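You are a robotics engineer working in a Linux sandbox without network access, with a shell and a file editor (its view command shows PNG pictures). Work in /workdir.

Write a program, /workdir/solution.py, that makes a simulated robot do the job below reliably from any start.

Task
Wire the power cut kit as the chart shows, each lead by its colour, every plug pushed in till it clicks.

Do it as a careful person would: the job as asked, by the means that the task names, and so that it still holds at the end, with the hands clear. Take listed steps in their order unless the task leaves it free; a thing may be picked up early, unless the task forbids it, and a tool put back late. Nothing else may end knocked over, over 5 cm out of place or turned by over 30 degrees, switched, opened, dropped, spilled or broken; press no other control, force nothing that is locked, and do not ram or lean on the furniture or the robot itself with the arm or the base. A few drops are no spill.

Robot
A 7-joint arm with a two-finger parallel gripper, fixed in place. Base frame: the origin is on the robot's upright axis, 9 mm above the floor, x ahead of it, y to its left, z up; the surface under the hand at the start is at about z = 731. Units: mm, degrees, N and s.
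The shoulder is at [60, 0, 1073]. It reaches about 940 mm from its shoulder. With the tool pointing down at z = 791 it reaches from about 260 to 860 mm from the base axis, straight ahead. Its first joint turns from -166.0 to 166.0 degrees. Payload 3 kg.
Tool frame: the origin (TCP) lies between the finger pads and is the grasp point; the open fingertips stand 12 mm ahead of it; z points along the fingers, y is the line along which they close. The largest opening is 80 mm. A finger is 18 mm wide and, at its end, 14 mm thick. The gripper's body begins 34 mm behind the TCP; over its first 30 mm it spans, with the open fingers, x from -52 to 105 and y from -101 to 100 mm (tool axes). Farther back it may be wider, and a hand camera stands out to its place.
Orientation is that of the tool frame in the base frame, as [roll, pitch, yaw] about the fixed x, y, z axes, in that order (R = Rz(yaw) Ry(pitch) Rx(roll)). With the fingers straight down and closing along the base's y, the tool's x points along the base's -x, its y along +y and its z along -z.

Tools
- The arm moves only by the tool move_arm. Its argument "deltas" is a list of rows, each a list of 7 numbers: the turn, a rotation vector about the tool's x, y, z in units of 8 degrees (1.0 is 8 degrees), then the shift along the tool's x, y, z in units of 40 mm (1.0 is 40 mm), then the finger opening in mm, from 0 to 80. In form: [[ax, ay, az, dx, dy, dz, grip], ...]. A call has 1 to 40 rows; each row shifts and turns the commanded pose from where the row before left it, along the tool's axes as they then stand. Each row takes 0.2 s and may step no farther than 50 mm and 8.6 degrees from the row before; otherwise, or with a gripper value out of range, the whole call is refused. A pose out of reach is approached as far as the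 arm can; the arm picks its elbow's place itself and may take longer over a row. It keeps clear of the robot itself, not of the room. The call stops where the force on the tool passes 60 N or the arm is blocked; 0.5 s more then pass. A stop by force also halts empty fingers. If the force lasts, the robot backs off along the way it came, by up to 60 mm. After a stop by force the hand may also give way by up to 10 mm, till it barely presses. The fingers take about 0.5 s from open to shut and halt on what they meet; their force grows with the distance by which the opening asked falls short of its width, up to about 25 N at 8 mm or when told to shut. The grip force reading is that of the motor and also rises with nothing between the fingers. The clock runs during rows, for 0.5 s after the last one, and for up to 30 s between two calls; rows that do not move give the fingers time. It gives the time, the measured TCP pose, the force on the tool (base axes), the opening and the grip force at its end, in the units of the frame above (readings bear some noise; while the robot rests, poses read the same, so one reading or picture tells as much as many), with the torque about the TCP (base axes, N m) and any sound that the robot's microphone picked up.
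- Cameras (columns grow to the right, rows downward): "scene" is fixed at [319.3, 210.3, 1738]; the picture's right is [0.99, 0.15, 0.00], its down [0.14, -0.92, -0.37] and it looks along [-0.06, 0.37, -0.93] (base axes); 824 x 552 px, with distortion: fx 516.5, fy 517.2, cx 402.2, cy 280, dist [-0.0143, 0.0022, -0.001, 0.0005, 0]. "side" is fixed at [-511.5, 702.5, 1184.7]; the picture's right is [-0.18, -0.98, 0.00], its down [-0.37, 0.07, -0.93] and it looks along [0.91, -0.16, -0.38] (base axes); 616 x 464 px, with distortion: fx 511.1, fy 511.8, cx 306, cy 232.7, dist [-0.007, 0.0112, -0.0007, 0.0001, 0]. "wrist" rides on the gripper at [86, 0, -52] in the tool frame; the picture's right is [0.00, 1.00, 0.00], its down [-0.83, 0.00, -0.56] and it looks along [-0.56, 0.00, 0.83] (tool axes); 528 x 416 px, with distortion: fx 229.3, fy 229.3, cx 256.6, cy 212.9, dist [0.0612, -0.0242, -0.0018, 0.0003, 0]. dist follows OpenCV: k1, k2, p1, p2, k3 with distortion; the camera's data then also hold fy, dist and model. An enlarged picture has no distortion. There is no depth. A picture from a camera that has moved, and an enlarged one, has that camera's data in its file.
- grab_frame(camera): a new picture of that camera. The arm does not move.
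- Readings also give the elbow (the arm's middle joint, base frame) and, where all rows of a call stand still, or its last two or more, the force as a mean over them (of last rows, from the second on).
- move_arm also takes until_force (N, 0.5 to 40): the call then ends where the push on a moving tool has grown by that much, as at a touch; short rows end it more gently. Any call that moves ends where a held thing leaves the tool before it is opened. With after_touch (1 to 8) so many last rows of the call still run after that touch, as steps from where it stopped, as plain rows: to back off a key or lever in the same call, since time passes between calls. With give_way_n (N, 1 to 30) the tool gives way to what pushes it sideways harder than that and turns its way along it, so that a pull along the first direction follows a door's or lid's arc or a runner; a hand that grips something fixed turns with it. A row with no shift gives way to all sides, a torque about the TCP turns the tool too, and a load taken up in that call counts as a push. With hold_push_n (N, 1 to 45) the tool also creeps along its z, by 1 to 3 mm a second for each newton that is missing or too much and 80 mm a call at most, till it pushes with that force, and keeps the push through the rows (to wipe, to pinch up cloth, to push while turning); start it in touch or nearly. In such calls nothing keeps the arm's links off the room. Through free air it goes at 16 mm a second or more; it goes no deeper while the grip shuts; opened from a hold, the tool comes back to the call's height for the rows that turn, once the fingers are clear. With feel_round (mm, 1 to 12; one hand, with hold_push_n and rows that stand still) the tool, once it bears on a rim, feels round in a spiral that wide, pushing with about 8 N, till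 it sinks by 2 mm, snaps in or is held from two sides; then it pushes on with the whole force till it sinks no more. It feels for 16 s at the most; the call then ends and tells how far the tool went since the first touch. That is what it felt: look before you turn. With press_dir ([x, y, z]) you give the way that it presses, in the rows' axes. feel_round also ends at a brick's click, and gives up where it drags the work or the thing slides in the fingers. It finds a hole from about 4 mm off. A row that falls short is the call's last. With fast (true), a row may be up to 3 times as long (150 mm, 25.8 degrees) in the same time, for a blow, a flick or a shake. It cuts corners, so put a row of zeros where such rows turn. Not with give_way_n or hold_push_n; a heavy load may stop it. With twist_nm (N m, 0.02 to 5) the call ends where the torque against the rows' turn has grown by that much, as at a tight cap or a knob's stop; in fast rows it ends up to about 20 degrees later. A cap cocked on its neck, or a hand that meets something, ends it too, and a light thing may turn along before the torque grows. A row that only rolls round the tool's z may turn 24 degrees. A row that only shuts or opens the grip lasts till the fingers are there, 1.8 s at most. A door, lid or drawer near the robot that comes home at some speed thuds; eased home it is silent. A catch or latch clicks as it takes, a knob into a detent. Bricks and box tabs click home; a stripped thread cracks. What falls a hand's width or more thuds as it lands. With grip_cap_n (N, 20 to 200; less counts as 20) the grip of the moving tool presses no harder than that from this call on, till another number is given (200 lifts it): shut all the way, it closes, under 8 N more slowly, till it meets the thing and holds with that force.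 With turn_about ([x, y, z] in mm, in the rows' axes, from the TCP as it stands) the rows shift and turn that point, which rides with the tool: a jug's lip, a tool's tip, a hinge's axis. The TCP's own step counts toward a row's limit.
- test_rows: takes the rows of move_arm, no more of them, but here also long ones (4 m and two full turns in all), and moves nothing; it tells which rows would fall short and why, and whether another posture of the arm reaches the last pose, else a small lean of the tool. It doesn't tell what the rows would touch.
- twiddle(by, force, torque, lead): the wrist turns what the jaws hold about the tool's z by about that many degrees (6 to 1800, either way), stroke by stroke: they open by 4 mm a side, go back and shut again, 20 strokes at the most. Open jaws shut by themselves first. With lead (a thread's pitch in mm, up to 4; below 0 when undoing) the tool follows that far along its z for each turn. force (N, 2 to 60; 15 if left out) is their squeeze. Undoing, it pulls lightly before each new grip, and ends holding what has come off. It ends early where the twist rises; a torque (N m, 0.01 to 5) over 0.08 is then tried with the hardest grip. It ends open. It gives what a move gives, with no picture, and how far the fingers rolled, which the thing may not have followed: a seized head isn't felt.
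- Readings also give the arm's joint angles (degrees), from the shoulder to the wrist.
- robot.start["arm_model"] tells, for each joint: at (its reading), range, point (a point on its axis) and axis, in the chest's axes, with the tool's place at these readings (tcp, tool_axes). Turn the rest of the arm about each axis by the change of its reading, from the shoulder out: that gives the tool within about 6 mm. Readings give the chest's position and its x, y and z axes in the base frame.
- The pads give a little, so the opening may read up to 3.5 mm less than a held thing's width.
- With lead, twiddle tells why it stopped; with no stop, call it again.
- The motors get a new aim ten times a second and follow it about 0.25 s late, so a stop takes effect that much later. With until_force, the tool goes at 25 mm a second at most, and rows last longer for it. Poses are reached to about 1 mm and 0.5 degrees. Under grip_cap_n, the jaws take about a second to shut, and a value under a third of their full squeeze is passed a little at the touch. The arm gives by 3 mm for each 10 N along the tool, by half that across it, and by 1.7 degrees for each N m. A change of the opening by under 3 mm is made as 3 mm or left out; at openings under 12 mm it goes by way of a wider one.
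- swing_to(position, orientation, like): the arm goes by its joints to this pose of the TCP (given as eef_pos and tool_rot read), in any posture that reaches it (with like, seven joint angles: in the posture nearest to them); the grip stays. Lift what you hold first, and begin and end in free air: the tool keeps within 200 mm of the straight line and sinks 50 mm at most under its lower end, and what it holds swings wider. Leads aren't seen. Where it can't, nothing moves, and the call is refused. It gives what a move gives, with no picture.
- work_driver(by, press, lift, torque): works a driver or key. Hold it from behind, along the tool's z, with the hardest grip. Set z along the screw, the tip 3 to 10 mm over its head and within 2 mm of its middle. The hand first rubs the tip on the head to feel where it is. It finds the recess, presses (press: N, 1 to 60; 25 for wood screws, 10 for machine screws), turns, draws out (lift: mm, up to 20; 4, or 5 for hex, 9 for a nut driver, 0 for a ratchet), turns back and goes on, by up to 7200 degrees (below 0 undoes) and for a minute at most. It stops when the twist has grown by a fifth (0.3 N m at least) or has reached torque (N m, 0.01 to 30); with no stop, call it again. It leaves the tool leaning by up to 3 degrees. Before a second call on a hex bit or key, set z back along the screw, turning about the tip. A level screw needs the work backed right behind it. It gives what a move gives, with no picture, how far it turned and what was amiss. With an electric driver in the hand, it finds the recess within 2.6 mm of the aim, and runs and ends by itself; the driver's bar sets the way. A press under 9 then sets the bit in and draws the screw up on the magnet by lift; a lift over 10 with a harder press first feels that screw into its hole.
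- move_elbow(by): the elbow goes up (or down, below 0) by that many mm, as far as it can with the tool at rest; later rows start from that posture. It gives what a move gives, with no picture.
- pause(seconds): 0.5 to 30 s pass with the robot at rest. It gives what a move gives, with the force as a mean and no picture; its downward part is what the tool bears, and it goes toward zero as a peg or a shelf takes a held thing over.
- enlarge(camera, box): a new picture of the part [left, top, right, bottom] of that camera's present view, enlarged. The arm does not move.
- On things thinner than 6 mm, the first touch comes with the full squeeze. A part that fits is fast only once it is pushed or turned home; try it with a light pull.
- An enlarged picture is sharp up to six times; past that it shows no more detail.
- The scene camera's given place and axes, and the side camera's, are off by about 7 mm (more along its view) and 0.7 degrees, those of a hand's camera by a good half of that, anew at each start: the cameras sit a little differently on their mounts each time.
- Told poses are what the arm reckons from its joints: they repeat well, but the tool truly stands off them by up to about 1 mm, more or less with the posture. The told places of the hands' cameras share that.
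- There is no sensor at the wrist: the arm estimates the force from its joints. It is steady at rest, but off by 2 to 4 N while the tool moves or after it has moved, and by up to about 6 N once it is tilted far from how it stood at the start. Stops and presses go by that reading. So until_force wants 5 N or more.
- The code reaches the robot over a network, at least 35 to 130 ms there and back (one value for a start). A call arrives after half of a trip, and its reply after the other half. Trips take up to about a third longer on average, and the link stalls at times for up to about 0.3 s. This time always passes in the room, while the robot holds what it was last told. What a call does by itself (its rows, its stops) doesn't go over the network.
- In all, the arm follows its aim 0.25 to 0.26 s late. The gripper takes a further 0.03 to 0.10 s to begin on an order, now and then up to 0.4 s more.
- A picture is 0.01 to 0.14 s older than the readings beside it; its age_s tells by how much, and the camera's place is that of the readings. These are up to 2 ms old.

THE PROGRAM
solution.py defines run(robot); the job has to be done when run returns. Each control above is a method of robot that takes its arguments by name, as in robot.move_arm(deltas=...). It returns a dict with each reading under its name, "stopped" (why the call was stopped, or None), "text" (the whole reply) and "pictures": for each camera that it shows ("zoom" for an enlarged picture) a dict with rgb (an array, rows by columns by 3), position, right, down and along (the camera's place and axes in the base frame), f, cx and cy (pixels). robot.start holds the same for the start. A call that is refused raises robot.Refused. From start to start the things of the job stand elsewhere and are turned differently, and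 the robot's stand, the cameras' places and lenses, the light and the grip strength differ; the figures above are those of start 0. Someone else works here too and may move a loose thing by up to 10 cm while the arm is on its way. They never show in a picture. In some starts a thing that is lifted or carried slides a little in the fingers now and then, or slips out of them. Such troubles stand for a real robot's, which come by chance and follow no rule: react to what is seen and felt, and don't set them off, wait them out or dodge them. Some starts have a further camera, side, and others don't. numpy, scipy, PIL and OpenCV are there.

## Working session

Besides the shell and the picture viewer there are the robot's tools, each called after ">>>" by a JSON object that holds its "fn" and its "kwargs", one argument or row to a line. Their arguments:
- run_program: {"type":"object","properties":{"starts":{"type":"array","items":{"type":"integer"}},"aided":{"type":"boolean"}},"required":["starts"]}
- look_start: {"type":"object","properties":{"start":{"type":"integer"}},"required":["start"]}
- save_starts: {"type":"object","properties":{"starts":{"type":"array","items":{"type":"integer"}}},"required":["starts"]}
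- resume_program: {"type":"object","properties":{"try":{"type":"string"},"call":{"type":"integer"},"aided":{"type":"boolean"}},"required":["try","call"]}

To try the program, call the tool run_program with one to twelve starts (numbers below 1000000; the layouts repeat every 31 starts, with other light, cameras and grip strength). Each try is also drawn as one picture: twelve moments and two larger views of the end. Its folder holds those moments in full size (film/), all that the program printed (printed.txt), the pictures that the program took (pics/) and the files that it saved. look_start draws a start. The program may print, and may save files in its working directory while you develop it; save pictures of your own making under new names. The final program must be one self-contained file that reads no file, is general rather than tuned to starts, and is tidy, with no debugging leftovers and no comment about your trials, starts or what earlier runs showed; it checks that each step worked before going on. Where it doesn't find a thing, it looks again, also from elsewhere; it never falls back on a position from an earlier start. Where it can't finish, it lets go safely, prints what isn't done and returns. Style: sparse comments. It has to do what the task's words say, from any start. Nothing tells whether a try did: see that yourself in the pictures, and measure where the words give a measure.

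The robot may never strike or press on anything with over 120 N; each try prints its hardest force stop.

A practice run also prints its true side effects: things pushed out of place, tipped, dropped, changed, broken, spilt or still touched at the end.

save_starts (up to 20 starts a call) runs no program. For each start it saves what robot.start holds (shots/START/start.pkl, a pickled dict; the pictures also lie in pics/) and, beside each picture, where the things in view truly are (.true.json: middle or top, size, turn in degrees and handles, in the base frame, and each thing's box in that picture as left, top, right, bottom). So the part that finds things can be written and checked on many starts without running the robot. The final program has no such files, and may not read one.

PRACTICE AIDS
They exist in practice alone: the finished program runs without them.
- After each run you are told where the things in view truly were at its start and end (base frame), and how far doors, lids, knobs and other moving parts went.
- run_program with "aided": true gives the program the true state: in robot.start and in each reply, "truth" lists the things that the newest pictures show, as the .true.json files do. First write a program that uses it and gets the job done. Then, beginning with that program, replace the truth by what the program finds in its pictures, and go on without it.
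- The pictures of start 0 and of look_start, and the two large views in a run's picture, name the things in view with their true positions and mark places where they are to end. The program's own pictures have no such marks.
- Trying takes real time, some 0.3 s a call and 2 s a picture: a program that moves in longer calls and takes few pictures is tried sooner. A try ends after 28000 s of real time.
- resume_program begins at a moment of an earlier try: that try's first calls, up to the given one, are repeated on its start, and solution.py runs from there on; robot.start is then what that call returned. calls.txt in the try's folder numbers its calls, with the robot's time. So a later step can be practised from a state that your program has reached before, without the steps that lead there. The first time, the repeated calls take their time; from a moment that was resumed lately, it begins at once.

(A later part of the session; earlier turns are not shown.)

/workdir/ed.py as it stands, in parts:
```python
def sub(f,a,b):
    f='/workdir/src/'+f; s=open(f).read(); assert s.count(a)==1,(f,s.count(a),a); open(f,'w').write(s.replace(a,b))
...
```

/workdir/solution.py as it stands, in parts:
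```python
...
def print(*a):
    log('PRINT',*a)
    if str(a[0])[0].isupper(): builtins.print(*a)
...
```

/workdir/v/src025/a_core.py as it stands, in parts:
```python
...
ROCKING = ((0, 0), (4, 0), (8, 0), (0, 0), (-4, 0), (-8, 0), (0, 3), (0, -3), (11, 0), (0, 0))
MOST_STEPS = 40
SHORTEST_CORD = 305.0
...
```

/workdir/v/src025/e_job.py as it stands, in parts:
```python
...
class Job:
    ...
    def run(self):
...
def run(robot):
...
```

```bash
cd /workdir && cat src/c_leads.py src/d_plan.py
```

```text
# ---------------------------------------------------------------- finding the leads

# Hue, the hue's leeway and the least saturation.
HUES = {"yellow": (48, 14, 0.52), "red": (0, 20, 0.45), "blue": (220, 30, 0.35), "green": (135, 35, 0.3)}
LAYER_SCALE = 100


def backdrop(logs, usable, size):
    """The table's smooth colour with the leads left out."""
    weight = usable & (norm(logs - np.median(logs[usable], 0)) < 0.6)
    for leeway in (0.3, 0.18, 0.12, 0.0):
        stack = np.dstack([logs, np.ones_like(weight)]).astype(np.float32) * (weight[..., None] + np.float32(1e-3))
        small = cv2.GaussianBlur(cv2.resize(stack, None, fx=0.25, fy=0.25, interpolation=cv2.INTER_AREA),
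                                 (0, 0), size / 4)
        smooth = cv2.resize(small[..., :3] / small[..., 3:], logs.shape[1::-1])
        weight = usable & (norm(logs - smooth) < leeway)
    return smooth


def paint(view, camera, opening, kit):
    """Gives the view, for each colour, the pixels' depth within its outline and their weight."""
    rays = view.rays(np.indices(view.rgb.shape[1::-1]).T)
    spots, fronts = meet(view.place, rays, 2, 0.0), meet(view.place, rays, 1, 0.0)
    tips = meet(camera.place, rays @ view.axes @ camera.axes.T, 2, 12.0)
    left, right = kit.ends
    clear = ((spots[..., 1] < -3) | (np.maximum(spots, fronts)[..., 0] < left)
             | (np.minimum(spots, fronts)[..., 0] > right))
    clear &= (rays[..., 2] < -0.1) & ((tips[..., 0] > 17) | (abs(tips[..., 1]) < opening / 2 - 5))
    rgb = cv2.GaussianBlur((view.rgb / kit.white).astype(np.float32), (0, 0), 0.6) + 2
    hue, saturation, _ = cv2.split(cv2.cvtColor(rgb, cv2.COLOR_RGB2HSV))
    masks = {c: (abs(wrap(hue - h)) < leeway) & (saturation > s) for c, (h, leeway, s) in HUES.items()}
    logs = np.log(rgb)
    table = backdrop(logs, clear & (spots[..., 1] > TABLE_EDGE) & (saturation < 0.45), view.focal[0] * 0.06)
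    gain, tint = logs - table, table.mean(2, keepdims=True) - table
    greyer = (cv2.GaussianBlur(gain, (0, 0), 0.8) * tint).sum(2) / ((tint ** 2).sum(2) + 0.004) > 0.5
    fringe = ndimage.binary_dilation(masks["blue"] | masks["green"], iterations=3)
    masks["white"] = (saturation < 0.25) & (gain.mean(2) > np.where(greyer & ~fringe, -0.45, 0.15))
    covered = np.any(list(masks.values()), 0)
    view.layers = {}
    for colour, mask in masks.items():
        inner, outer = (cv2.distanceTransform(m.astype(np.uint8), cv2.DIST_L2, 5)
                        for m in (mask | ~clear, ~(mask & clear)))
        depth = np.clip(np.where(mask, inner - 0.5, 0.5 - outer), -300, 300)
        weight = clear * np.where(covered & ~mask, 0.2, 1)
        view.layers[colour] = np.round(LAYER_SCALE * np.dstack([depth, weight])).astype(np.int16)
    return view


def within(view, colour, points):
    """How many mm the points lie within that colour's outline in the view, and how sure that is."""
    got = sample(view.layers[colour], view.project(points)) / LAYER_SCALE
    return got[..., 0] * ((points - view.place) @ view.axes[:, 2]) / view.focal[0], got[..., 1]


def field(views, colour, points, floor=-4.0):
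    """The points' mean depth within that colour's outlines."""
    total, weights = 0.0, 0.0
    for view in views:
        depth, weight = within(view, colour, points)
        total, weights = total + weight * np.clip(depth, floor, 7.5), weights + weight
    return np.where(weights > 1.5, total / (weights + 1e-6), floor)


def carve(views, colour):
    """Points along the middle of the lead of that colour, and its half thickness there."""
    points = lattice(np.arange(-640, 640, 8.0), np.arange(-340, 60, 8.0), np.arange(3.3, 64, 8.0))
    points = points[(points[:, 1] < 0) | (points[:, 2] < 24)]
    points = points[field(views, colour, points, -14) > -4]
    points = (points[:, None] + lattice(*[(-3, -1, 1, 3)] * 3)).reshape(-1, 3)
    depths = field(views, colour, points, -6)
    points, depths = points[depths > 0.6], depths[depths > 0.6]
    merits = (depths - 0.012 * points[:, 2]).astype(np.float32)
    wins = np.zeros(len(points))
    for view in views:
        depth, weight = within(view, colour, points)
        seen = (depth > 0.7) & (weight > 0.9)
        u, v = view.project(points[seen]).round().astype(int).T
        best = np.zeros(view.rgb.shape[:2], np.float32)
        np.maximum.at(best, (v, u), merits[seen])
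        wins[seen] += merits[seen] > cv2.dilate(best, np.ones((3, 3)))[v, u] - 0.25
    return points[wins > 1], depths[wins > 1]


@dataclass
class Plug:
    """A plug's body: its axes are its width, the way it points and its height."""
    colour: str
    place: np.ndarray
    yaw: float
    pitch: float = 0.0
    roll: float = 0.0
    width: float = 13.0
    length: float = 25.0
    height: float = 11.6
    misfit: float = 0.0

    @property
    def axes(self):
        return turn(Z, self.yaw) @ turn(X, self.pitch) @ turn(Y, self.roll)

    def points(self, corners):
        return self.place + corners * [self.width, self.length, self.height] / 2 @ self.axes.T


EDGES = np.concatenate([np.roll(lattice((-0.7, 0.7), (-1, 1), (-1, 1)), k, 1) for k in range(3)]
                       + [lattice((-1, 1), (0,), (-1, 1))])


def fit_plug(views, plug):
    """Fits the body's box to its outlines."""
    def posed(v):
        return Plug(plug.colour, v[:3], *v[3:9])

    def misfit(v):
        points = posed(v).points(EDGES)
        parts = [(within(view, plug.colour, points[rim])[0] - v[9] * 230 / view.focal[0]) * weight
                 for view, rim, weight in rims]
        prior = (v[2:] - [v[8] / 2, v[3], 0, 0, *PLUG_SIZE, 0]) / [1.0, 1, 4, 3, *spread, 0.5]
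        return np.r_[2 * np.arctan(np.concatenate(parts) / 2), prior]

    spread = (1.5, 1.0, 0.4) if plug.colour == "green" else (0.2, 0.5, 0.2)
    guess = np.r_[plug.place, plug.yaw, plug.pitch, plug.roll, *PLUG_SIZE, 0]
    for _ in range(2):
        plug, rims = posed(guess), []
        for view in views:
            facing = (abs(EDGES) == 1) & (EDGES * ((view.place - plug.points(EDGES)) @ plug.axes) > 0)
            rim = facing.sum(1) == 1
            weight = within(view, plug.colour, plug.points(EDGES[rim] * 1.2))[1]
            weight *= within(view, plug.colour, plug.points(EDGES[rim]))[1]
            if weight.sum() > 3:
                rims.append((view, rim, weight / np.hypot(0.3, 0.4 * norm(plug.place - view.place) / view.focal[0])))
        if len(rims) < 2:
            return replace(plug, misfit=np.inf)
        solved = least_squares(misfit, guess, jac=lambda v: slopes(misfit, v, [0.3] * 3 + [2] * 3 + [0.3] * 4),
                               max_nfev=12)
        guess = solved.x
        if norm(guess[:3] - plug.place) > 25:
            return replace(plug, misfit=np.inf)
    if abs(guess[4] + 1) < 5.5 and guess[2] < 8.2:
        guess[[2, 4]] = PLUG_SIZE[2] / 2, 0
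    return replace(posed(guess), misfit=abs(solved.fun[:-8]).sum() / sum(r[2].sum() for r in rims))


def slopes(function, at, steps):
    return np.transpose([(function(at + s) - function(at - s)) / (2 * s.sum()) for s in np.diag(steps)])


def find_plugs(views, colour, points, depths, count):
    """Fits plugs to the thickest places of a carved lead."""
    plugs, depths = [], depths.copy()
    while len(plugs) < count and len(depths) and depths.max() > 3.8:
        thick = (norm(points - points[depths.argmax()]) < 13) & (depths > 0.8 * depths.max())
        place = points[thick].mean(0)
        yaws = np.arange(-180, 180, 6)
        ways = np.array([turn(Z, yaw) @ Y for yaw in yaws])
        along = field(views, colour, place + ways[:, None] * np.array([-28, -23, -18, -14, -9, 9, 21, 26])[:, None])
        yaw = yaws[(along[:, :6].sum(1) + 2 * along[:, 5] - 0.3 * along[:, 6:].sum(1)).argmax()]
        plugs.append(fit_plug(views, Plug(colour, place, yaw)))
        offset = (points - place) @ turn(Z, yaw)
        depths[norm(offset / [13, 24, 30]) < 1] = 0
    return plugs


def trace(plug, points):
    """Follows the cord from the plug: its points, each with its heading and distance to the plug."""
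    way = -plug.axes[:, 1]
    line = [plug.place + 12 * way, plug.place + 20 * way]
    for _ in range(45):
        for step in (8, 14, 20, 28, 36):
            near = norm((points - line[-1] - step * way) * [1, 1, 0.6]) < 3 + 0.4 * step
            near &= (points - line[-1]) @ way > 3
            if near.any():
                line.append(points[near].mean(0))
                way = unit(line[-1] - line[-3])
                break
    lengths = np.cumsum(norm(np.diff(line, axis=0)))
    return [(p, heading(a - b), s) for a, p, b, s in zip(line, line[1:], line[2:], lengths)]


class Bench:
    """The leads as a set of views shows them."""

    def __init__(self, views, kit, seated):
        self.views, self.kit = views, kit
        self.cords, self.loose, self.seated = {}, {}, {}
        for colour, names in CHART.items():
            points, depths = carve(views, colour)
            depths[points[:, 1] < TABLE_EDGE - 12 + 0.3 * points[:, 2]] = 0
            free = [name for name in names if name not in seated]
            for name in set(names) - set(free):
                self.seated[name] = Plug(colour, kit.seat(name), 0.0)
                depths[norm(points - kit.seat(name)) < 28] = 0
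            plugs = find_plugs(views, colour, points, depths, len(free))
            self.cords[colour] = points
            self.loose.update(self.assign(plugs, free, points))
        for colour, points in self.cords.items():
            keep = cKDTree(points).query_ball_point(points, 16, return_length=True) > 3
            for plug in self.loose.values():
                pin = plug.place + 17 * plug.axes[:, 1]
                keep &= norm((points - plug.place)[:, :2]) > 14 if plug.colour == colour else True
                keep &= norm(points - pin) > 6 if colour == "white" else True
            self.cords[colour] = points[keep]
        self.hidden = set(SOCKETS) - set(self.plugs)
        self.infer_hidden_plugs()

    @property
    def plugs(self):
        return {**self.seated, **self.loose}

    @staticmethod
    def assign(plugs, names, cord):
        """Pairs a lead's plugs with its sockets: the hub's USB plug is wider, else left goes to left."""
        def leftness(plug):
            loop = cord[norm(cord - plug.place) < 220].mean(0) - plug.place
            return unit(loop) @ plug.axes[:, 0] + (0.3 * (plug.width - 13) if plug.colour == "green" else 0)

        if len(plugs) == 1 and leftness(plugs[0]) < 0:
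            names = names[::-1]
        return zip(names, sorted(plugs, key=leftness, reverse=True))

    def infer_hidden_plugs(self):
        """A plug that is not seen is taken to lie at the far end of its cord."""
        for colour, names in CHART.items():
            points = self.cords[colour]
            for name, mate in permutations(names):
                if name in self.hidden and mate not in self.hidden and len(points) > 30:
                    tree = cKDTree(points)
                    far = dijkstra(tree.sparse_distance_matrix(tree, 36), indices=tree.query(self.plugs[mate].place)[1])
                    end = points[np.where(np.isfinite(far), far, 0).argmax()]
                    end, before = (points[norm(points - end) < radius].mean(0) for radius in (12, 50))
                    way = unit((end - before) * [1, 1, 0])
                    self.loose[name] = Plug(colour, end + 16 * way, heading(way), misfit=np.inf)

    def line(self, colour):
        runs = [np.array([p.place + 20 * p.axes[:, 1], p.place] + [q for q, _, _ in trace(p, self.cords[colour])])
                for p in self.plugs.values() if p.colour == colour]
        return np.concatenate([np.linspace(r[:-1], r[1:], 12).reshape(-1, 3) for r in runs] + [np.zeros((0, 3))])

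    @cached_property
    def crossings(self):
        """For each upper and lower colour, the places where the one lies over the other."""
        lines, found = {colour: self.line(colour) for colour in COLOURS}, {}
        for a, b in combinations(COLOURS, 2):
            gaps, nearest = cKDTree(lines[b][:, :2]).query(lines[a][:, :2])
            on_a, on_b = lines[a][gaps < 2], lines[b][nearest[gaps < 2]]
            tops = np.maximum(on_a, on_b)
            votes = field(self.views, a, tops) - field(self.views, b, tops) + (on_a - on_b)[:, 2]
            close = norm(tops[:, None] - tops) < 15
            votes = close @ votes / close.sum(1)
            found[a, b], found[b, a] = tops[votes > 1], tops[votes < -1]
        return found


# ---------------------------------------------------------------- choosing what to do

def hand_boxes(opening):
    """Pads, fingers, body, its front box, camera and wrist, as low and high corners."""
    gap = opening / 2
    return np.array([[[-9, -gap - 14, -5], [9, gap + 14, 12]],
                     [[-10, -gap - 25, -34], [10, gap + 25, -5]],
                     [[-22, -101, -100], [22, 101, -34]],
                     [[-52, -25, -80], [0, 25, -44]],
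                     [[70, -14, -83], [96, 14, -49]],
                     [[-45, -45, -200], [45, 45, -100]]])


def hand_front(axes):
    """How far the hand reaches from its TCP toward the devices."""
    return (hand_boxes(30) * axes[1]).max(1).sum(1).max()


@dataclass
class Grip:
    """A way to take hold of a lead, and its plug as it lies once the fingers have shut."""
    place: np.ndarray
    yaw: float
    tilt: float
    opening: float
    plug: Plug
    cost: float
    along: float = 0.0

    @property
    def on_cord(self):
        return self.along > 0

    def carried(self, place, yaw):
        """The hand's place, yaw and tilt that bring the plug there, level."""
        offset = (self.place - self.plug.place) @ self.plug.axes
        return place + turn(Z, yaw) @ offset, self.yaw + wrap(yaw - self.plug.yaw), self.tilt - self.plug.pitch


def make_grip(plug, pivot, yaw, skew, tilt, offset, opening, cost, along=0.0):
    place = pivot + turn(Z, skew) @ (plug.place - pivot)
    if along:
        place[2] = pivot[2] + offset[2] - 8
    shut = replace(plug, place=place, yaw=plug.yaw + skew, roll=0.0)
    yaw = wrap(yaw + skew - 45) + 45
    return Grip(pivot + turn(Z, yaw) @ offset, yaw, tilt, opening, shut, cost, along)


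def plugging_grips(plug):
    """Grips on the body's rear half that leave room to push the plug home."""
    pivot, tilt = plug.place - 5 * plug.axes[:, 1], TILT + min(plug.pitch, 0) / 2
    width = 16.5 if plug.colour == "green" and plug.width > 12.5 else 13
    for skew, gap in lattice((0, -6, 6, -12, 12, -18, 18), (12, 8, 5)):
        yield make_grip(plug, pivot, plug.yaw, skew, tilt, [0, -7, 9.7], width + gap + 0.25 * abs(skew),
                        abs(skew) + (12 - gap) * 2 + 5 * abs(plug.pitch))


def moving_grips(plug, cord):
    """Grips that are good enough to lay the plug elsewhere: on its top, or on its cord."""
    plug = replace(plug, pitch=0.0)
    for flip, skew, tilt, gap in lattice((0, 180), (0, -15, 15, -30, 30), (0, 12), (12, 6)):
        yield make_grip(plug, plug.place, plug.yaw + flip, skew, tilt, [0, -0.2 * tilt, 11 + 0.1 * tilt],
                        plug.width + 2 + gap + 0.3 * abs(skew), abs(skew) + 0.2 * flip + 12 - gap)
    for point, yaw, along in cord[1:16] + cord[16:32:2]:
        for flip, skew, tilt in lattice((0, 180), (0, -20, 20, -40, 40), (0, 15)):
            rise = max(12.5 + 0.1 * tilt - point[2], 6)
            yield make_grip(plug, point, yaw + flip, skew, tilt, [0, -0.1 * tilt, rise], 13 + 0.3 * abs(skew),
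                            10 + 0.7 * along + 0.4 * abs(skew) + 0.2 * flip + 0.3 * tilt, along)


def with_shadow(points):
    """The points and the room below them, which a hand from above cannot get to."""
    return np.concatenate([points] + [points[points[:, 2] > drop] - drop * Z for drop in range(8, 60, 8)])


class Surroundings:
    """What is in the way of work on one loose plug."""

    def __init__(self, bench, name):
        self.plug = plug = bench.loose[name]
        self.socket = bench.kit.sockets[name]
        self.side = 1 if name == CHART[plug.colour][0] else -1
        mate = CHART[plug.colour][self.side > 0]
        self.mate, self.anchored = bench.plugs.get(mate), mate in bench.seated
        own = bench.cords[plug.colour]
        self.cord = trace(plug, own)
        near = cKDTree([plug.place, plug.place - 20 * plug.axes[:, 1]] + [p for p, _, _ in self.cord])
        others = [p for p in bench.plugs.values() if p is not plug]
        hard = np.array([p.place + s * p.axes[:, 1] for p in others for s in (-7, 0, 7)] + [999 * Y])
        ends = [p.place + s * p.axes[:, 1] for p in others for s in (-22, -16, 15, 20)]
        gaps, index = near.query(own)
        returning = (gaps > 12) | ((index > 14) & (norm(own - plug.place) < 60))
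        soft = np.concatenate([p for c, p in bench.cords.items() if c != plug.colour] + [own[returning], ends + [999 * Y]])
        self.hard, self.soft = with_shadow(hard), with_shadow(soft)
        self.footprint = cKDTree(np.r_[soft, hard][:, :2])
        self.hitch, self.hitch_along, self.hitch_cost = self.find_hitch(bench, bench.kit.sockets[mate])

    def find_hitch(self, bench, other_socket):
        """Where the cord last passes under a finished lead, how far along, and how much that hinders."""
        busy = {plug.colour for plug in bench.loose.values()}
        hitches = [(min(self.cord, key=lambda c: norm((c[0] - place)[:2]))[2], place)
                   for colour in COLOURS if colour not in busy and self.cord
                   for place in bench.crossings[colour, self.plug.colour]]
        hitches = [(along, place) for along, place in hitches if along < (240 if self.anchored else 150)]
        if not hitches:
            return None, 0.0, 0.0
        along, place = max(hitches, key=lambda h: h[0])
        way = sum(norm((place + 35 * Y - socket)[:2]) for socket in (self.socket, other_socket))
        return place, along, 20 + np.clip(2 * (way - SHORTEST_CORD), 0, 300)

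    def room(self, place, yaw, tilt, opening):
        """The hand's least distance to hard things, and its pads' to other cords."""
        axes, boxes = hand(yaw, tilt), hand_boxes(opening)

        def distance(points, parts):
            points = (points[norm(points - place) < 150] - place) @ axes
            beyond = abs(points[:, None] - parts.mean(1)) - np.ptp(parts, axis=1) / 2
            return (norm(np.maximum(beyond, 0)) + np.minimum(beyond.max(2), 0)).min(initial=99)

        return min(-place[1] - hand_front(axes) - 2, distance(self.hard, boxes) - 7), distance(self.soft, boxes[:1]) - 1.5

    def crowding(self, place, yaw, tilt, opening):
        """The cost of standing there: cords may be brushed aside at need, hard things may not be touched."""
        if not YAW_RANGE[0] < yaw < YAW_RANGE[1]:
            return np.inf
        hard, soft = self.room(place, yaw, tilt, opening)
        return 8 * max(5 - min(hard, soft), 0) + (120 - 15 * soft) * (soft < 0) if hard > 0 else np.inf

    @cached_property
    def covered(self):
        offset = (self.soft - self.plug.place) @ self.plug.axes
        return ((abs(offset[:, 0]) < 6) & (abs(offset[:, 1]) < 21) & (offset[:, 2] > 3)).sum() > 1

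    def usable(self, grips):
        rated = [replace(g, cost=g.cost + self.crowding(g.place, g.yaw, g.tilt, g.opening)
                         + self.hitch_cost * (g.along <= self.hitch_along) + 200 * (self.covered and not g.on_cord))
                 for g in grips if g.place[1] > TABLE_EDGE - 40 and (g.on_cord or self.plug.misfit < np.inf)]
        return sorted((g for g in rated if g.cost < np.inf), key=lambda g: g.cost)

    def slack(self, grip, places):
        """How much cord is to spare between a seated mate and the hand at these places."""
        if not self.anchored or not self.cord:
            return np.inf
        tail = self.mate.place - 22 * Y
        end, _, traced = self.cord[-1]
        left = np.clip(traced + norm(end - tail), SHORTEST_CORD, 1.1 * SHORTEST_CORD) - grip.along
        return max(0.9 * left - 10, norm(grip.place - tail)) - norm(places - tail)

    @cached_property
    def spots(self):
        """Costs, places and yaws for laying the plug down: best in the open and facing the devices."""
        xs = self.plug.place[0] + np.arange(-216, 217, 12)
        spots = lattice(xs, np.arange(-186, -53, 12), [6.0], (0, -30, 30, -60, 60, wrap(self.plug.yaw)))
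        places, yaws = spots[:, :3], spots[:, 3]
        free = self.footprint.query(places[:, :2] - [0, 4])[0]
        costs = (0.15 * norm(places - self.plug.place) + 0.1 * norm(places - self.socket + 85 * Y) + 0.5 * abs(yaws)
                 + 0.3 * abs(places[:, 1] + 95) + 0.35 * np.clip(46 - free, 0, 30) ** 2
                 + np.maximum(abs(places[:, 0]) - 380, 0)
                 + 5 * np.maximum(30 + 1.4 * np.minimum(abs(yaws), 65) + places[:, 1], 0))
        if self.mate is not None:
            apart = self.side * (self.mate.place[0] - places[:, 0])
            costs += 0.6 * np.maximum(50 - apart, 0) + np.maximum(norm(places - self.mate.place) - 240, 0)
        return costs, places, yaws

    def resting_place(self, grip):
        """The cost of the best new place for the plug, and the hand's pose there with its height on the way."""
        costs, places, yaws = self.spots
        hands, hand_yaws, tilt = grip.carried(places, yaws)
        fit = ((hands[:, 1] > TABLE_EDGE - (35 if self.anchored else 10)) & (hands[:, 1] < -50)
               & (norm(places - self.plug.place) + abs(wrap(yaws - self.plug.yaw)) > 35)
               & (hand_yaws > YAW_RANGE[0]) & (hand_yaws < YAW_RANGE[1]) & (self.slack(grip, hands) > 0))
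        heights = np.full(len(costs), min(60 + 0.15 * grip.along, 75))
        if grip.on_cord:
            costs = costs + 4 * np.maximum(abs(hand_yaws - grip.yaw) - max(90 - 0.5 * grip.along, 30), 0)
        if self.hitch is not None and grip.along > self.hitch_along:
            # A plug slides out from under other cords only if it is drawn low and straight.
            paths = np.linspace(grip.place, hands, 12)[3:, :, :2]
            open_way = self.footprint.query(paths)[0].min(0) > 15
            heights[open_way] = grip.place[2] + 5
            costs = (costs + 3 * np.maximum(grip.along + 40 - norm(hands - self.hitch), 0) + 200 * ~open_way
                     + 120 * (1 - unit(hands - grip.place) @ unit(grip.place - self.plug.place)))
        elif self.hitch is not None:
            costs = costs + 250
        for i in np.flatnonzero(fit)[costs[fit].argsort()][:120]:
            if self.crowding(hands[i], hand_yaws[i], tilt, grip.opening) < 32:
                return costs[i], (hands[i], hand_yaws[i], tilt, heights[i])
        return np.inf, None

    def detour(self):
        """A way round by the table's edge, so that a mate that is dragged along stays off the finished leads."""
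        if self.anchored or self.hitch_cost or self.mate is None or norm(self.mate.place - self.socket) < 320:
            return []
        y = np.clip(-330 - 1.8 * self.mate.place[1], -185, -90)
        return [(x, y) for x in np.linspace(self.plug.place[0], self.socket[0], 5)[1::3]]

    def choices(self):
        """(cost, kind, grip, where to lay the plug down or None to plug it in) for the best few grips."""
        found = [(g.cost, "plug in", g, None) for g in self.usable(plugging_grips(self.plug))[:5]]
        counts = Counter()
        for grip in self.usable(moving_grips(self.plug, self.cord)):
            kind = f"pull {grip.along // 60}" if grip.on_cord else "lift"
            counts[kind] += 1
            cost, pose = self.resting_place(grip) if counts[kind] < 9 else (np.inf, None)
            if pose:
                found.append((100 + grip.cost + 0.5 * cost, kind, grip, pose))
        return found


def finished_arc(kit, colour):
    """About where that lead will lie once it is plugged in."""
    left, right = (kit.sockets[name][0] for name in CHART[colour])
    angles = np.linspace(0, np.pi, 60)
    depth = 35 + 0.37 * np.sqrt(max((SHORTEST_CORD + 25) ** 2 - (right - left) ** 2, 0))
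    across = np.sign(np.cos(angles)) * abs(np.cos(angles)) ** 0.75
    return np.c_[(left + right + (right - left) * across) / 2, -depth * np.sin(angles) ** 0.75].astype(np.float32)


def hindrance(bench, first, later):
    """How much it hinders the later lead if the first one is plugged in before it."""
    under, over = len(bench.crossings[later, first]), len(bench.crossings[first, later])
    arc = finished_arc(bench.kit, first)

    def depth(place):
        return cv2.pointPolygonTest(arc, (float(place[0]), min(float(place[1]), -40.0)), True)

    names = [name for name in CHART[later] if name in bench.loose]
    depths = np.array([depth(bench.loose[name].place) for name in names])
    homes = {name: depth(bench.kit.sockets[name]) > 0 for name in CHART[later]}
    fenced = sum(d > 0 and not homes[name] for d, name in zip(depths, names))
    return (220 * under / max(under + over, 1) + 90 * np.clip((38 - abs(depths)) / 20, 0, 1).sum()
            + fenced * (40 if any(homes.values()) else 200))


def tipping_risk(bench, colour):
    """The cost of lifting this lead from under free ones, which might slide off the table."""
    return sum(np.interp(bench.cords[other][:, 1].min(), (TABLE_EDGE - 30, TABLE_EDGE + 15), (500, 100))
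               for other, names in CHART.items()
               if other != colour and not bench.seated.keys() & names and len(bench.crossings[other, colour]))


def lead_costs(bench):
    """For each unfinished lead, its risk and the least hindrance of any order that begins with it."""
    colours = [c for c in COLOURS if any(name in bench.loose for name in CHART[c])]
    pairs = {pair: hindrance(bench, *pair) for pair in permutations(colours, 2)}
    totals = [(sum(pairs[pair] for pair in combinations(order, 2)), order) for order in permutations(colours)]
    return {c: tipping_risk(bench, c) + min(total for total, order in totals if order[0] == c) for c in colours}


def end_cost(near):
    """Less for a lead's second plug, and for a first one that will not cross its own cord."""
    if near.anchored:
        return -120
    if near.mate is None:
        return 150
    apart = near.side * (near.mate.place[0] - near.socket[0])
    return 0.15 * abs(apart - 150) + np.clip(4 * (50 - apart), 0, 250)
```

```bash
cd /workdir && cat src/e_job.py src/debug.py
```

```text
# ---------------------------------------------------------------- the job

class Job:
    def __init__(self, robot):
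        self.arm = Arm(robot)
        self.kit = self.bench = None
        self.seated = set()
        self.attempts = Counter()

    def route(self, place, yaw, tilt):
        """Poses up to that one which keep the hand off the devices, and upright near the base."""
        start, axes = self.arm.aim
        was = wrap(heading(axes[:, 1]) - 135) + 45, np.degrees(np.arcsin(-axes[2, 0]))
        steps = int(max(norm(place - start) / 45, np.hypot(yaw - was[0], tilt - was[1]) / 7.5)) + 2
        poses = []
        for *between, y, t in np.linspace([*start, *was], [*place, yaw, tilt], steps)[1:-1]:
            t = min(t, (norm(self.arm.from_base(between)) - 380) / 9)
            between[1] = min(between[1], -hand_front(hand(y, t)) - 18)
            poses.append((between, hand(y, t)))
        return poses + [(place, hand(yaw, tilt))]

    def travel(self, place, yaw, tilt, **options):
        arm = self.arm
        for _ in range(2):
            if arm.wrist_awry and arm.aim[0][2] > 50:
                arm.shift(min(-110 - arm.aim[0][1], 0) * Y, until_force=SNAG)
                arm.right_wrist()
            arrived = arm.move(*self.route(np.array(place, float), yaw, tilt), step=48, **options)
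            if not arm.fell_short:
                break
        return arrived

    def look(self, at=None, zoom=1.0):
        return paint(self.arm.look(at, zoom), self.arm.camera(), self.arm.opening, self.kit)

    def unwind(self):
        if self.arm.wound_up or self.arm.fell_short:
            self.arm.shift((PARK[2] - self.arm.aim[0][2]) * Z)
            self.travel(PARK, 0, 0)
            self.arm.unwind()

    def sweep(self, reach, shift):
        """Pictures of the table along the devices, from two rows of stands."""
        stands = [(x, -115, 170, -10) if (i + shift) % 2 and abs(x) < 400 else (x, -215, 165, 8)
                  for i, x in enumerate(np.linspace(-reach, reach, round(reach / 53) + 1))]
        self.arm.grip = 80.0
        views = []
        for x, y, z, tilt in stands[::1 if self.arm.aim[0][0] < 0 else -1]:
            while abs(x) > 350 and not self.arm.reaches(self.route(np.array([x, y, z]), 0, tilt)):
                x *= 0.93
            if not self.travel((x, y, z), 0, tilt):
                self.unwind()
                self.travel((x, y, z), 0, tilt)
            views.append(self.look())
        return views

    def survey(self, thorough=False):
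        """Looks at the leads, and from further stands if a plug has gone out of sight."""
        known = self.bench.hidden if self.bench else set()
        self.bench = None
        self.bench = Bench(self.sweep(430, 0), self.kit, self.seated)
        if thorough or self.bench.hidden - known or len(self.bench.plugs) < len(SOCKETS):
            self.bench = Bench(self.bench.views + self.sweep(490, 1), self.kit, self.seated)
        self.unwind()

    def touch_table(self):
        """Feels for the table in an open place and makes it the frame's z = 0."""
        arm = self.arm
        things = np.concatenate([*self.bench.cords.values(), [p.place for p in self.bench.loose.values()] + [Y]])
        spots = lattice(np.arange(-300, 301, 10), np.arange(-150, -49, 10), [0])
        merits = np.minimum(cKDTree(things).query(spots)[0], 55) - 0.03 * abs(spots[:, 0])
        arm.grip = 14.0
        for _ in range(3):
            spot = spots[merits.argmax()]
            merits[norm(spots - spot) < 50] -= 99
            self.travel(spot + 70 * Z, 0, 20)
            if arm.shift(-48 * Z, until_force=GUARD) and not arm.shift(-16 * Z, step=0.8, until_force=6):
                level = arm.pose[0][2] - FINGER_DROP
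                arm.reframe(level * Z, np.eye(3))
                self.kit.sockets = {name: place - level * Z for name, place in self.kit.sockets.items()}
                arm.shift(70 * Z)
                views = [view.settle(arm.mount, arm.origin, arm.axes) for view in self.bench.views]
                self.bench = Bench(views, self.kit, self.seated)
                return
            arm.shift(70 * Z)
        raise Trouble("the table was not felt")

    def choose(self):
        """The best next action that the arm can reach."""
        orders, choices = lead_costs(self.bench), []
        for name, plug in self.bench.loose.items():
            near = Surroundings(self.bench, name)
            for cost, kind, grip, rest in near.choices():
                cost += orders[plug.colour] + end_cost(near) + 70 * self.attempts[name, kind]
                choices.append((cost, name, kind, near, grip, rest))
        for _, name, kind, near, grip, rest in sorted(choices, key=lambda c: c[0])[:80]:
            if self.arm.reaches(self.route(grip.place, grip.yaw, grip.tilt)):
                self.attempts[name, kind] += 1
                return name, near, grip, rest
        raise Trouble("no loose plug can be taken")

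    def check_from_above(self, plug, grip):
        """A last close look: the grip, corrected by what it shows."""
        view = self.look(grip.place - 10 * Z, 2.5)
        if grip.on_cord:
            shifts = np.arange(-8, 8.1, 0.5)[:, None] * turn(Z, grip.yaw)[:, 0]
            depths, weights = within(view, plug.colour, grip.place - 9 * Z + shifts)
            if depths.max() < 0 and weights.min() > 0.9:
                raise Trouble(f"the {plug.colour} lead has moved")
            shift = shifts[depths.argmax()] * (depths.max() > 1)
        else:
            seen = fit_plug(self.bench.views + [view] * 2, plug)
            depths, weights = within(view, plug.colour, seen.points(lattice([0], (-0.5, 0, 0.5), [1])))
            shift = (seen.place - plug.place) * [1, 1, 0]
            if ((depths < 1) & (weights > 0.9)).any() or norm(shift) > 6:
                raise Trouble(f"the {plug.colour} plug has moved")
        return replace(grip, place=grip.place + shift, plug=replace(grip.plug, place=grip.plug.place + shift))

    def take(self, plug, grip):
        arm = self.arm
        arm.grip = float(grip.opening)
        above = [*grip.place[:2], max(HOVER, grip.place[2] + 50)], grip.yaw, grip.tilt
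        if not self.travel(*above) or arm.wound_up:
            self.unwind()
            if not self.travel(*above):
                raise Trouble(f"the {plug.colour} lead is out of reach")
        grip = self.check_from_above(plug, grip)
        if not arm.move((grip.place + 8 * Z, arm.aim[1]), until_force=GUARD):
            raise Trouble("the fingers met something")
        arm.aim = arm.pose
        if not arm.move((grip.place, hand(grip.yaw, grip.tilt)), step=2, until_force=GUARD):
            if arm.pose[0][2] > grip.place[2] + 1.5:
                raise Trouble("the fingers met something")
            arm.shift(0.7 * Z)
        arm.set_grip(0)
        if not (0.8 < arm.opening < 9 if grip.on_cord else 9 < arm.opening < 28):
            raise Trouble(f"the {plug.colour} lead is not between the fingers")
        return replace(grip, place=np.r_[grip.place[:2], arm.pose[0][2]])

    def carry(self, height, *stops):
        """Takes what is held, at that height, through the (place, yaw, tilt) stops."""
        arm, width = self.arm, self.arm.opening
        free = arm.shift((height - arm.aim[0][2]) * Z, until_force=SNAG)
        for place, yaw, tilt in stops:
            free = free and self.travel([*place[:2], height], yaw, tilt, until_force=SNAG)
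        if arm.opening < max(0.4 * width, 0.5):
            raise Slip("the lead slipped out of the fingers")
        if not free:
            raise Trouble("the lead caught on something")

    def lay_down(self, grip, rest):
        """Lays the lead down there, or else back where it was taken."""
        try:
            if rest is None:
                raise Trouble("there is no other place for the lead")
            self.carry(rest[3], rest[:3])
        except Trouble as trouble:
            print(trouble)
            rest = grip.place, grip.yaw, grip.tilt
            self.carry(self.arm.aim[0][2], rest)
        self.arm.shift((rest[0][2] + 1 - self.arm.aim[0][2]) * Z, until_force=GUARD)

    def let_go(self):
        """Opens and draws back, giving way to any cord that holds on to the fingers."""
        arm = self.arm
        if arm.grip == 0:
            arm.set_grip(max(arm.opening + 8, 14))
        for _ in range(4):
            place, axes = arm.aim
            back = place - 22 * axes[:, 2]
            back[1] = min(back[1], place[1])
            free = arm.move((back, axes), until_force=GUARD)
            arm.set_grip(arm.grip + 14)
            if free and arm.move(([back[0], back[1] - 8, HOVER + 15], axes), until_force=GUARD):
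                return
            arm.shift(12 * unit(arm.force), until_force=GUARD)

    def push_home(self, socket, seat, axes, force):
        """Feels for the socket and pushes, rocking a plug that sticks halfway; True once it clicks."""
        arm, clicks = self.arm, self.arm.clicks
        arm.settle(seat - 14 * Y, axes)
        arm.shift(13 * Y, step=1.0, until_force=6)
        touched = arm.aim[0][1]
        if arm.clicks == clicks:
            arm.shift((seat[1] + 17 - touched) * Y, step=1.0, until_force=force)
        place, lean = arm.pose[0], PUSH / STIFFNESS
        entered = place[1] > min(touched + 2, seat[1] - 4)
        for pitch, yaw in ROCKING if entered else ():
            spin = turn(X, pitch) @ turn(Z, yaw)
            if arm.clicks > clicks or not arm.move((socket + spin @ (place - socket) + lean * Y, spin @ axes),
                                                   step=2, swing=2):
                break
            lean = min(lean + (HARDEST_PUSH + arm.force[1]) / STIFFNESS / 2, seat[1] + 19 - place[1])
        arm.ease()
        if arm.clicks == clicks:
            arm.move((place * [1, 0, 1] + (seat[1] - 15) * Y, axes), step=5)
        return arm.clicks > clicks

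    def socket_for(self, name, colour):
        """The socket that takes the held plug, going by its width."""
        wide = self.arm.opening > WIDE_PLUG
        if colour == "green":
            name = CHART[colour][not wide]
        if name in self.seated or self.arm.opening > (18 if colour == "green" else WIDE_PLUG):
            raise Trouble(f"the {colour} plug sits badly in the fingers")
        return name

    def plug_in(self, name, near, grip):
        arm = self.arm
        name = self.socket_for(name, grip.plug.colour)
        seat, yaw, tilt = grip.carried(self.kit.seat(name) + SAG * Z, 0)
        self.carry(68, *[(place, yaw, tilt / 2) for place in near.detour()], (seat - 24 * Y, yaw, tilt))
        if not arm.shift(seat - 18 * Y - arm.aim[0], until_force=SNAG):
            raise Trouble(f"the way to the {name} socket is blocked")
        toward = -X if near.mate and near.mate.place[0] < seat[0] else X
        for i, (across, rise) in enumerate(SEARCH):
            if arm.opening < 8:
                raise Slip("the plug slipped out of the fingers")
            aim = seat + across * toward + rise * Z
            if self.push_home(self.kit.sockets[name], aim, hand(yaw, tilt), min(PUSH + 3 * i, 40)):
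                self.seated.add(name)
                return
        raise Trouble(f"the plug did not go into the {name} socket")

    def deliver(self, name, near, grip, rest):
        if rest is None:
            try:
                return self.plug_in(name, near, grip)
            except Trouble as trouble:
                print(trouble)
                rest = near.resting_place(grip)[1]
        self.lay_down(grip, rest)

    def step(self):
        try:
            name, near, grip, rest = self.choose()
        except Trouble:
            self.survey(thorough=True)
            name, near, grip, rest = self.choose()
        try:
            self.deliver(name, near, self.take(near.plug, grip), rest)
        except (Trouble, Slip) as trouble:
            print(trouble)
        self.let_go()

    def press_again(self, name):
        """Takes a plug that is in its socket and pushes it; True if it clicks, having been loose."""
        arm, clicks = self.arm, self.arm.clicks
        seat = self.kit.seat(name) + [0, -13, 10]
        arm.grip = 25.0
        self.travel(seat + [0, -15, 45], 0, TILT)
        if arm.move((seat, arm.aim[1]), until_force=GUARD):
            arm.set_grip(0)
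            arm.shift(22 * Y, step=1.0, until_force=40)
            arm.ease()
        self.let_go()
        return arm.clicks > clicks

    def check_sockets(self):
        """Makes sure that no plug has come out again: by sight, and by hand if a pop is left unexplained."""
        arm, empty = self.arm, set()
        arm.grip = 80.0
        for name in sorted(self.seated, key=SOCKETS.index):
            socket = self.kit.sockets[name]
            self.travel((socket[0], -95, 105), 0, 20)
            if hole_centre(arm.look(socket, 2), socket) is not None:
                empty.add(name)
        self.seated -= empty
        unexplained = arm.pops - len(empty)
        for name in sorted(self.seated, key=SOCKETS.index):
            if unexplained > 0:
                unexplained -= self.press_again(name)
        arm.pops = 0

    def run(self):
        self.kit = measure_kit(self.arm)
        try:
            self.survey()
            self.touch_table()
            for _ in range(MOST_STEPS):
                self.step()
                if self.arm.pops or len(self.seated) == len(SOCKETS):
                    self.check_sockets()
                if len(self.seated) == len(SOCKETS):
                    break
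                self.survey()
        finally:
            if self.arm.grip == 0:
                self.let_go()
            self.travel(PARK, 0, 0)


def run(robot):
    job = Job(robot)
    try:
        job.run()
    except Trouble as trouble:
        print(trouble)
    left = [name for name in SOCKETS if name not in job.seated]
    print("Not plugged in: " + ", ".join(left) if left else "All ten plugs have clicked home.")


# ---- debug
import pickle,time,builtins
np.set_printoptions(precision=1,suppress=True,linewidth=200)
_L=open('log.txt','w'); _J=[]; _T=[None]; _N=[0]
def log(*a): builtins.print(*a,file=_L,flush=True)
def print(*a):
    log('PRINT',*a)
    if str(a[0])[0].isupper(): builtins.print(*a)
class Spy:
    def __init__(s,r): s.r=r; s.start=r.start; s.Refused=r.Refused
    def __getattr__(s,n):
        def f(**k):
            r=getattr(s.r,n)(**k); _N[0]+=1
            if n=='move_arm':
                a=_J[0].arm; ax=a.axes.T@Rotation.from_euler("xyz",r["tool_rot"],degrees=True).as_matrix()
                extra=[l for l in r['text'].splitlines() if not l.startswith(('clock','eef_pos','tool_rot','force:','moment','opening','grip_force','joint','elbow','chest'))]
                log('   #%d %.0fs'%(_N[0],r['clock']),len(k['deltas']),{x:k[x] for x in k if x not in('deltas','press_dir')} or '',(np.array(r['eef_pos'])-a.origin)@a.axes,'y%.1f t%.1f'%(wrap(heading(ax[:,1])-90),np.degrees(np.arcsin(-ax[2,0]))),'F',np.array(r['force'])@a.axes,'o',r['opening'],'J%d,%d,%d,%d,%d,%d'%tuple(r['joint angles'][i] for i in (0,1,2,4,5,6)),'STOP' if r['stopped'] else '',' | '.join(e for e in extra if 'as much as was asked' not in e and 'mean force' not in e))
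            if n=='swing_to': log('   #%d SWING'%_N[0],r['joint angles'],r['stopped'])
            if n=='test_rows' and 'every row is in' not in r['text']: log('   test',r['text'][:200])
            return r
        return f
_init=Job.__init__
def _i(s,r): _J.append(s); _init(s,Spy(r)); s.n=0
Job.__init__=_i
def _wrap(name,after=None):
    old=getattr(Job,name)
    def f(s,*a,**k):
        log(name,*[x for x in a if isinstance(x,str)]); r=old(s,*a,**k)
        if after: after(s,r)
        return r
    setattr(Job,name,f)
def _dump(s,r):
    s.n+=1
    vs=[{k:(cv2.imencode('.png',x)[1] if k=='rgb' else x) for k,x in v.__dict__.items() if k!='layers'} for v in s.bench.views]
    pickle.dump(dict(views=vs,kit=s.kit.__dict__,seated=set(s.seated),setbacks=dict(s.attempts),arm={k:v for k,v in s.arm.__dict__.items() if k in('origin','axes','mount','mountings','aim')},wide={k:v for k,v in s.arm.wide.__dict__.items()},
        cords=s.bench.cords,loose={n:p.__dict__ for n,p in s.bench.loose.items()}),open('bench%02d.pkl'%s.n,'wb'))
    log('BENCH',s.n,len(vs),'views',len(s.bench.loose),'loose',len(s.seated),'seated')
    if s.n==1: log('sockets',np.array(list(s.kit.sockets.values())).T,'mount',s.arm.mount)
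def _chosen(s,r):
    name,near,g,rest=r; p=near.plug
    log('CHOSE',name,p.colour,p.place,'yaw %.0f pitch %.0f roll %.0f w %.1f mis %.2f'%(p.yaw,p.pitch,p.roll,p.width,p.misfit),'| grip',g.place,'yaw %.0f tilt %.0f o %.0f cost %.0f'%(g.yaw,g.tilt,g.opening,g.cost),'CORD%d'%g.along if g.on_cord else '','h%d/%d'%(near.hitch_along,near.hitch_cost) if near.hitch is not None else '','REST %s %.0f H%d'%(rest[0],rest[1],rest[3]) if rest else '')
_wrap('check_sockets',lambda s,r:log('CHECKED',len(s.seated))); _wrap('press_again'); _wrap('survey',_dump); _wrap('choose',_chosen)
for _n in('take','plug_in','lay_down','let_go','touch_table'): _wrap(_n)

_TR=[None]
_ga=Spy.__getattr__
def _ga2(s,n):
    f=_ga(s,n)
    def g(**k):
        r=f(**k)
        if r.get('truth'): _TR[0]=r['truth']
        return r
    return g
Spy.__getattr__=_ga2
def _true(s,p):
    T=[((np.array(t['centre'])-s.arm.origin)@s.arm.axes,t) for t in _TR[0] or [] if t['name']==p.colour+' plug']
    if not T: return None
    c,t=min(T,key=lambda t:norm(t[0]-p.place)); return c,t
_cfa=Job.check_from_above
def _c(s,plug,grip):
    g=_cfa(s,plug,grip); t=_true(s,plug); sh=g.place-grip.place
    log('ABOVE shift',sh@plug.axes,*(('err',(plug.place+sh-t[0])@plug.axes,'tilt',t[1]['tilt'],t[1]['size'],np.diff(t[1]['foot_top_z'])) if t else ()))
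    return g
Job.check_from_above=_c
_ph=Job.push_home
def _p(s,sock,seat,axes,force):
    if _TR[0]:
        s.arm.look(seat-10*Y-10*Z,4); t=_true(s,Plug(s.col,seat,0))
        if t: log('INHAND',t[0]-s.arm.pose[0],'tilt',t[1]['tilt'])
    r=_ph(s,sock,seat,axes,force); log('PUSH',seat,r); return r
Job.push_home=_p
_pi=Job.plug_in
def _q(s,name,near,grip): s.col=grip.plug.colour; return _pi(s,name,near,grip)
Job.plug_in=_q
```

```bash
cd /workdir && cat ed.py && cat > v/p40.py <<'EOF'
from ed import sub
sub('src/a_core.py','MOST_STEPS = 40','MOST_STEPS = 60')
sub('src/e_job.py','''        job.run()
    except Trouble as trouble:''','''        job.run()
    except (Trouble, robot.Refused) as trouble:''')
EOF
PYTHONPATH=. python3 v/p40.py; ./build.sh; cat > v/unused.py <<'EOF'
import ast,re,collections
src=open('/workdir/solution.py').read(); t=ast.parse(src)
defs=[]
for n in ast.walk(t):
    if isinstance(n,(ast.FunctionDef,ast.ClassDef)): defs.append(n.name)
    if isinstance(n,(ast.Import,ast.ImportFrom)): defs+=[a.asname or a.name for a in n.names]
for n in t.body:
    if isinstance(n,ast.Assign):
        defs+=[x.id for x in ast.walk(n.targets[0]) if isinstance(x,ast.Name)]
use=collections.Counter()
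for n in ast.walk(t):
    if isinstance(n,ast.Name) and isinstance(n.ctx,ast.Load): use[n.id]+=1
    if isinstance(n,ast.Attribute) and isinstance(n.ctx,ast.Load): use[n.attr]+=1
print('unused',[d for d in defs if not use[d] and not d.startswith('__')])
for f in ast.walk(t):
    if isinstance(f,ast.FunctionDef):
        st={n.id for n in ast.walk(f) if isinstance(n,ast.Name) and isinstance(n.ctx,ast.Store)}|{a.arg for a in f.args.args}
        ld={n.id for n in ast.walk(f) if isinstance(n,ast.Name) and isinstance(n.ctx,ast.Load)}
        if st-ld-{'_','self'}: print(f.name,st-ld-{'_','self'})
print('attrs',{n.attr for n in ast.walk(t) if isinstance(n,ast.Attribute) and isinstance(n.ctx,ast.Store) and not use[n.attr]})
print('long',[(i+1,len(l)) for i,l in enumerate(src.splitlines()) if len(l)>120])
print([l.strip() for l in src.splitlines() if '#' in l])
EOF
python3 v/unused.py; cat t10.py; free -g; df -h /workdir | tail -1
```

```text
def sub(f,a,b):
    f='/workdir/src/'+f; s=open(f).read(); assert s.count(a)==1,(f,s.count(a),a); open(f,'w').write(s.replace(a,b))
def span(f,a,b,new):
    f='/workdir/src/'+f; s=open(f).read(); i=s.index(a); j=s.index(b,i+1) if b else len(s); open(f,'w').write(s[:i]+new+s[j:])
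unused []
attrs set()
long [(882, 123), (909, 122)]
["# Each lead's left and right socket.", "# Where to try for a socket: toward the lead's other end, and upward.", '# Pitch and yaw by which a plug that sticks halfway is rocked.', '# ---------------------------------------------------------------- finding the sockets', '# ---------------------------------------------------------------- finding the leads', "# Hue, the hue's leeway and the least saturation.", '# ---------------------------------------------------------------- choosing what to do', '# A plug slides out from under other cords only if it is drawn low and straight.', '# ---------------------------------------------------------------- the job']
from off import *
def report(tag,b):
    t=time.time(); out=[]; LC=lead_costs(b); m=min(LC.values(),default=0)
    for n in b.loose:
        S=Surroundings(b,n); ch=sorted(S.choices(),key=lambda c:c[0])
        out.append('%s%s:%.0f%+.0f+%s%s'%(S.plug.colour[0],'RL'[S.side>0],LC[S.plug.colour]-m,end_cost(S),'%.0f%s'%(ch[0][0],'' if ch[0][3] is None else 'C%d'%ch[0][2].along if ch[0][2].on_cord else 'T') if ch else 'none',' h%d/%d'%(S.hitch_along,S.hitch_cost) if S.hitch is not None else ''))
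    print(tag,'%.1fs'%(time.time()-t),'base%.0f'%m,' '.join(f'{a[0]}>{c[0]}{len(v)}' for (a,c),v in b.crossings.items() if len(v)),'|',*out)
for s in sys.argv[1:]:
    if s.isdigit():
        arm,D=loadrun(f'v/cal_{s}.pkl')
        kit=Kit(dict(zip(SOCKETS,D['sockets'])),ring_colour(D['sock'][5],D['sockets'][3:7]))
        report(s,Bench([paint(v,arm.camera(),80,kit) for v in D['survey']],kit,set()))
    else:
        d,n=s.split(':'); arm,kit,vs,D=loadbench(f'runs/{d}/bench{int(n):02d}.pkl'); report(s,Bench(vs,kit,D['seated']))
               total        used        free      shared  buff/cache   available
Mem:               3           0           2           0           0           3
Swap:              0           0           0
/dev/vda        252G  7.1G   75G   9% /Traceback (most recent call last):
  File "/workdir/v/p40.py", line 2, in <module>
    sub('src/a_core.py','MOST_STEPS = 40','MOST_STEPS = 60')
    ~~~^^^^^^^^^^^^^^^^^^^^^^^^^^^^^^^^^^^^^^^^^^^^^^^^^^^^^
  File "/workdir/ed.py", line 2, in sub
    f='/workdir/src/'+f; s=open(f).read(); assert s.count(a)==1,(f,s.count(a),a); open(f,'w').write(s.replace(a,b))
                           ~~~~^^^
FileNotFoundError: [Errno 2] No such file or directory: '/workdir/src/src/a_core.py'
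```

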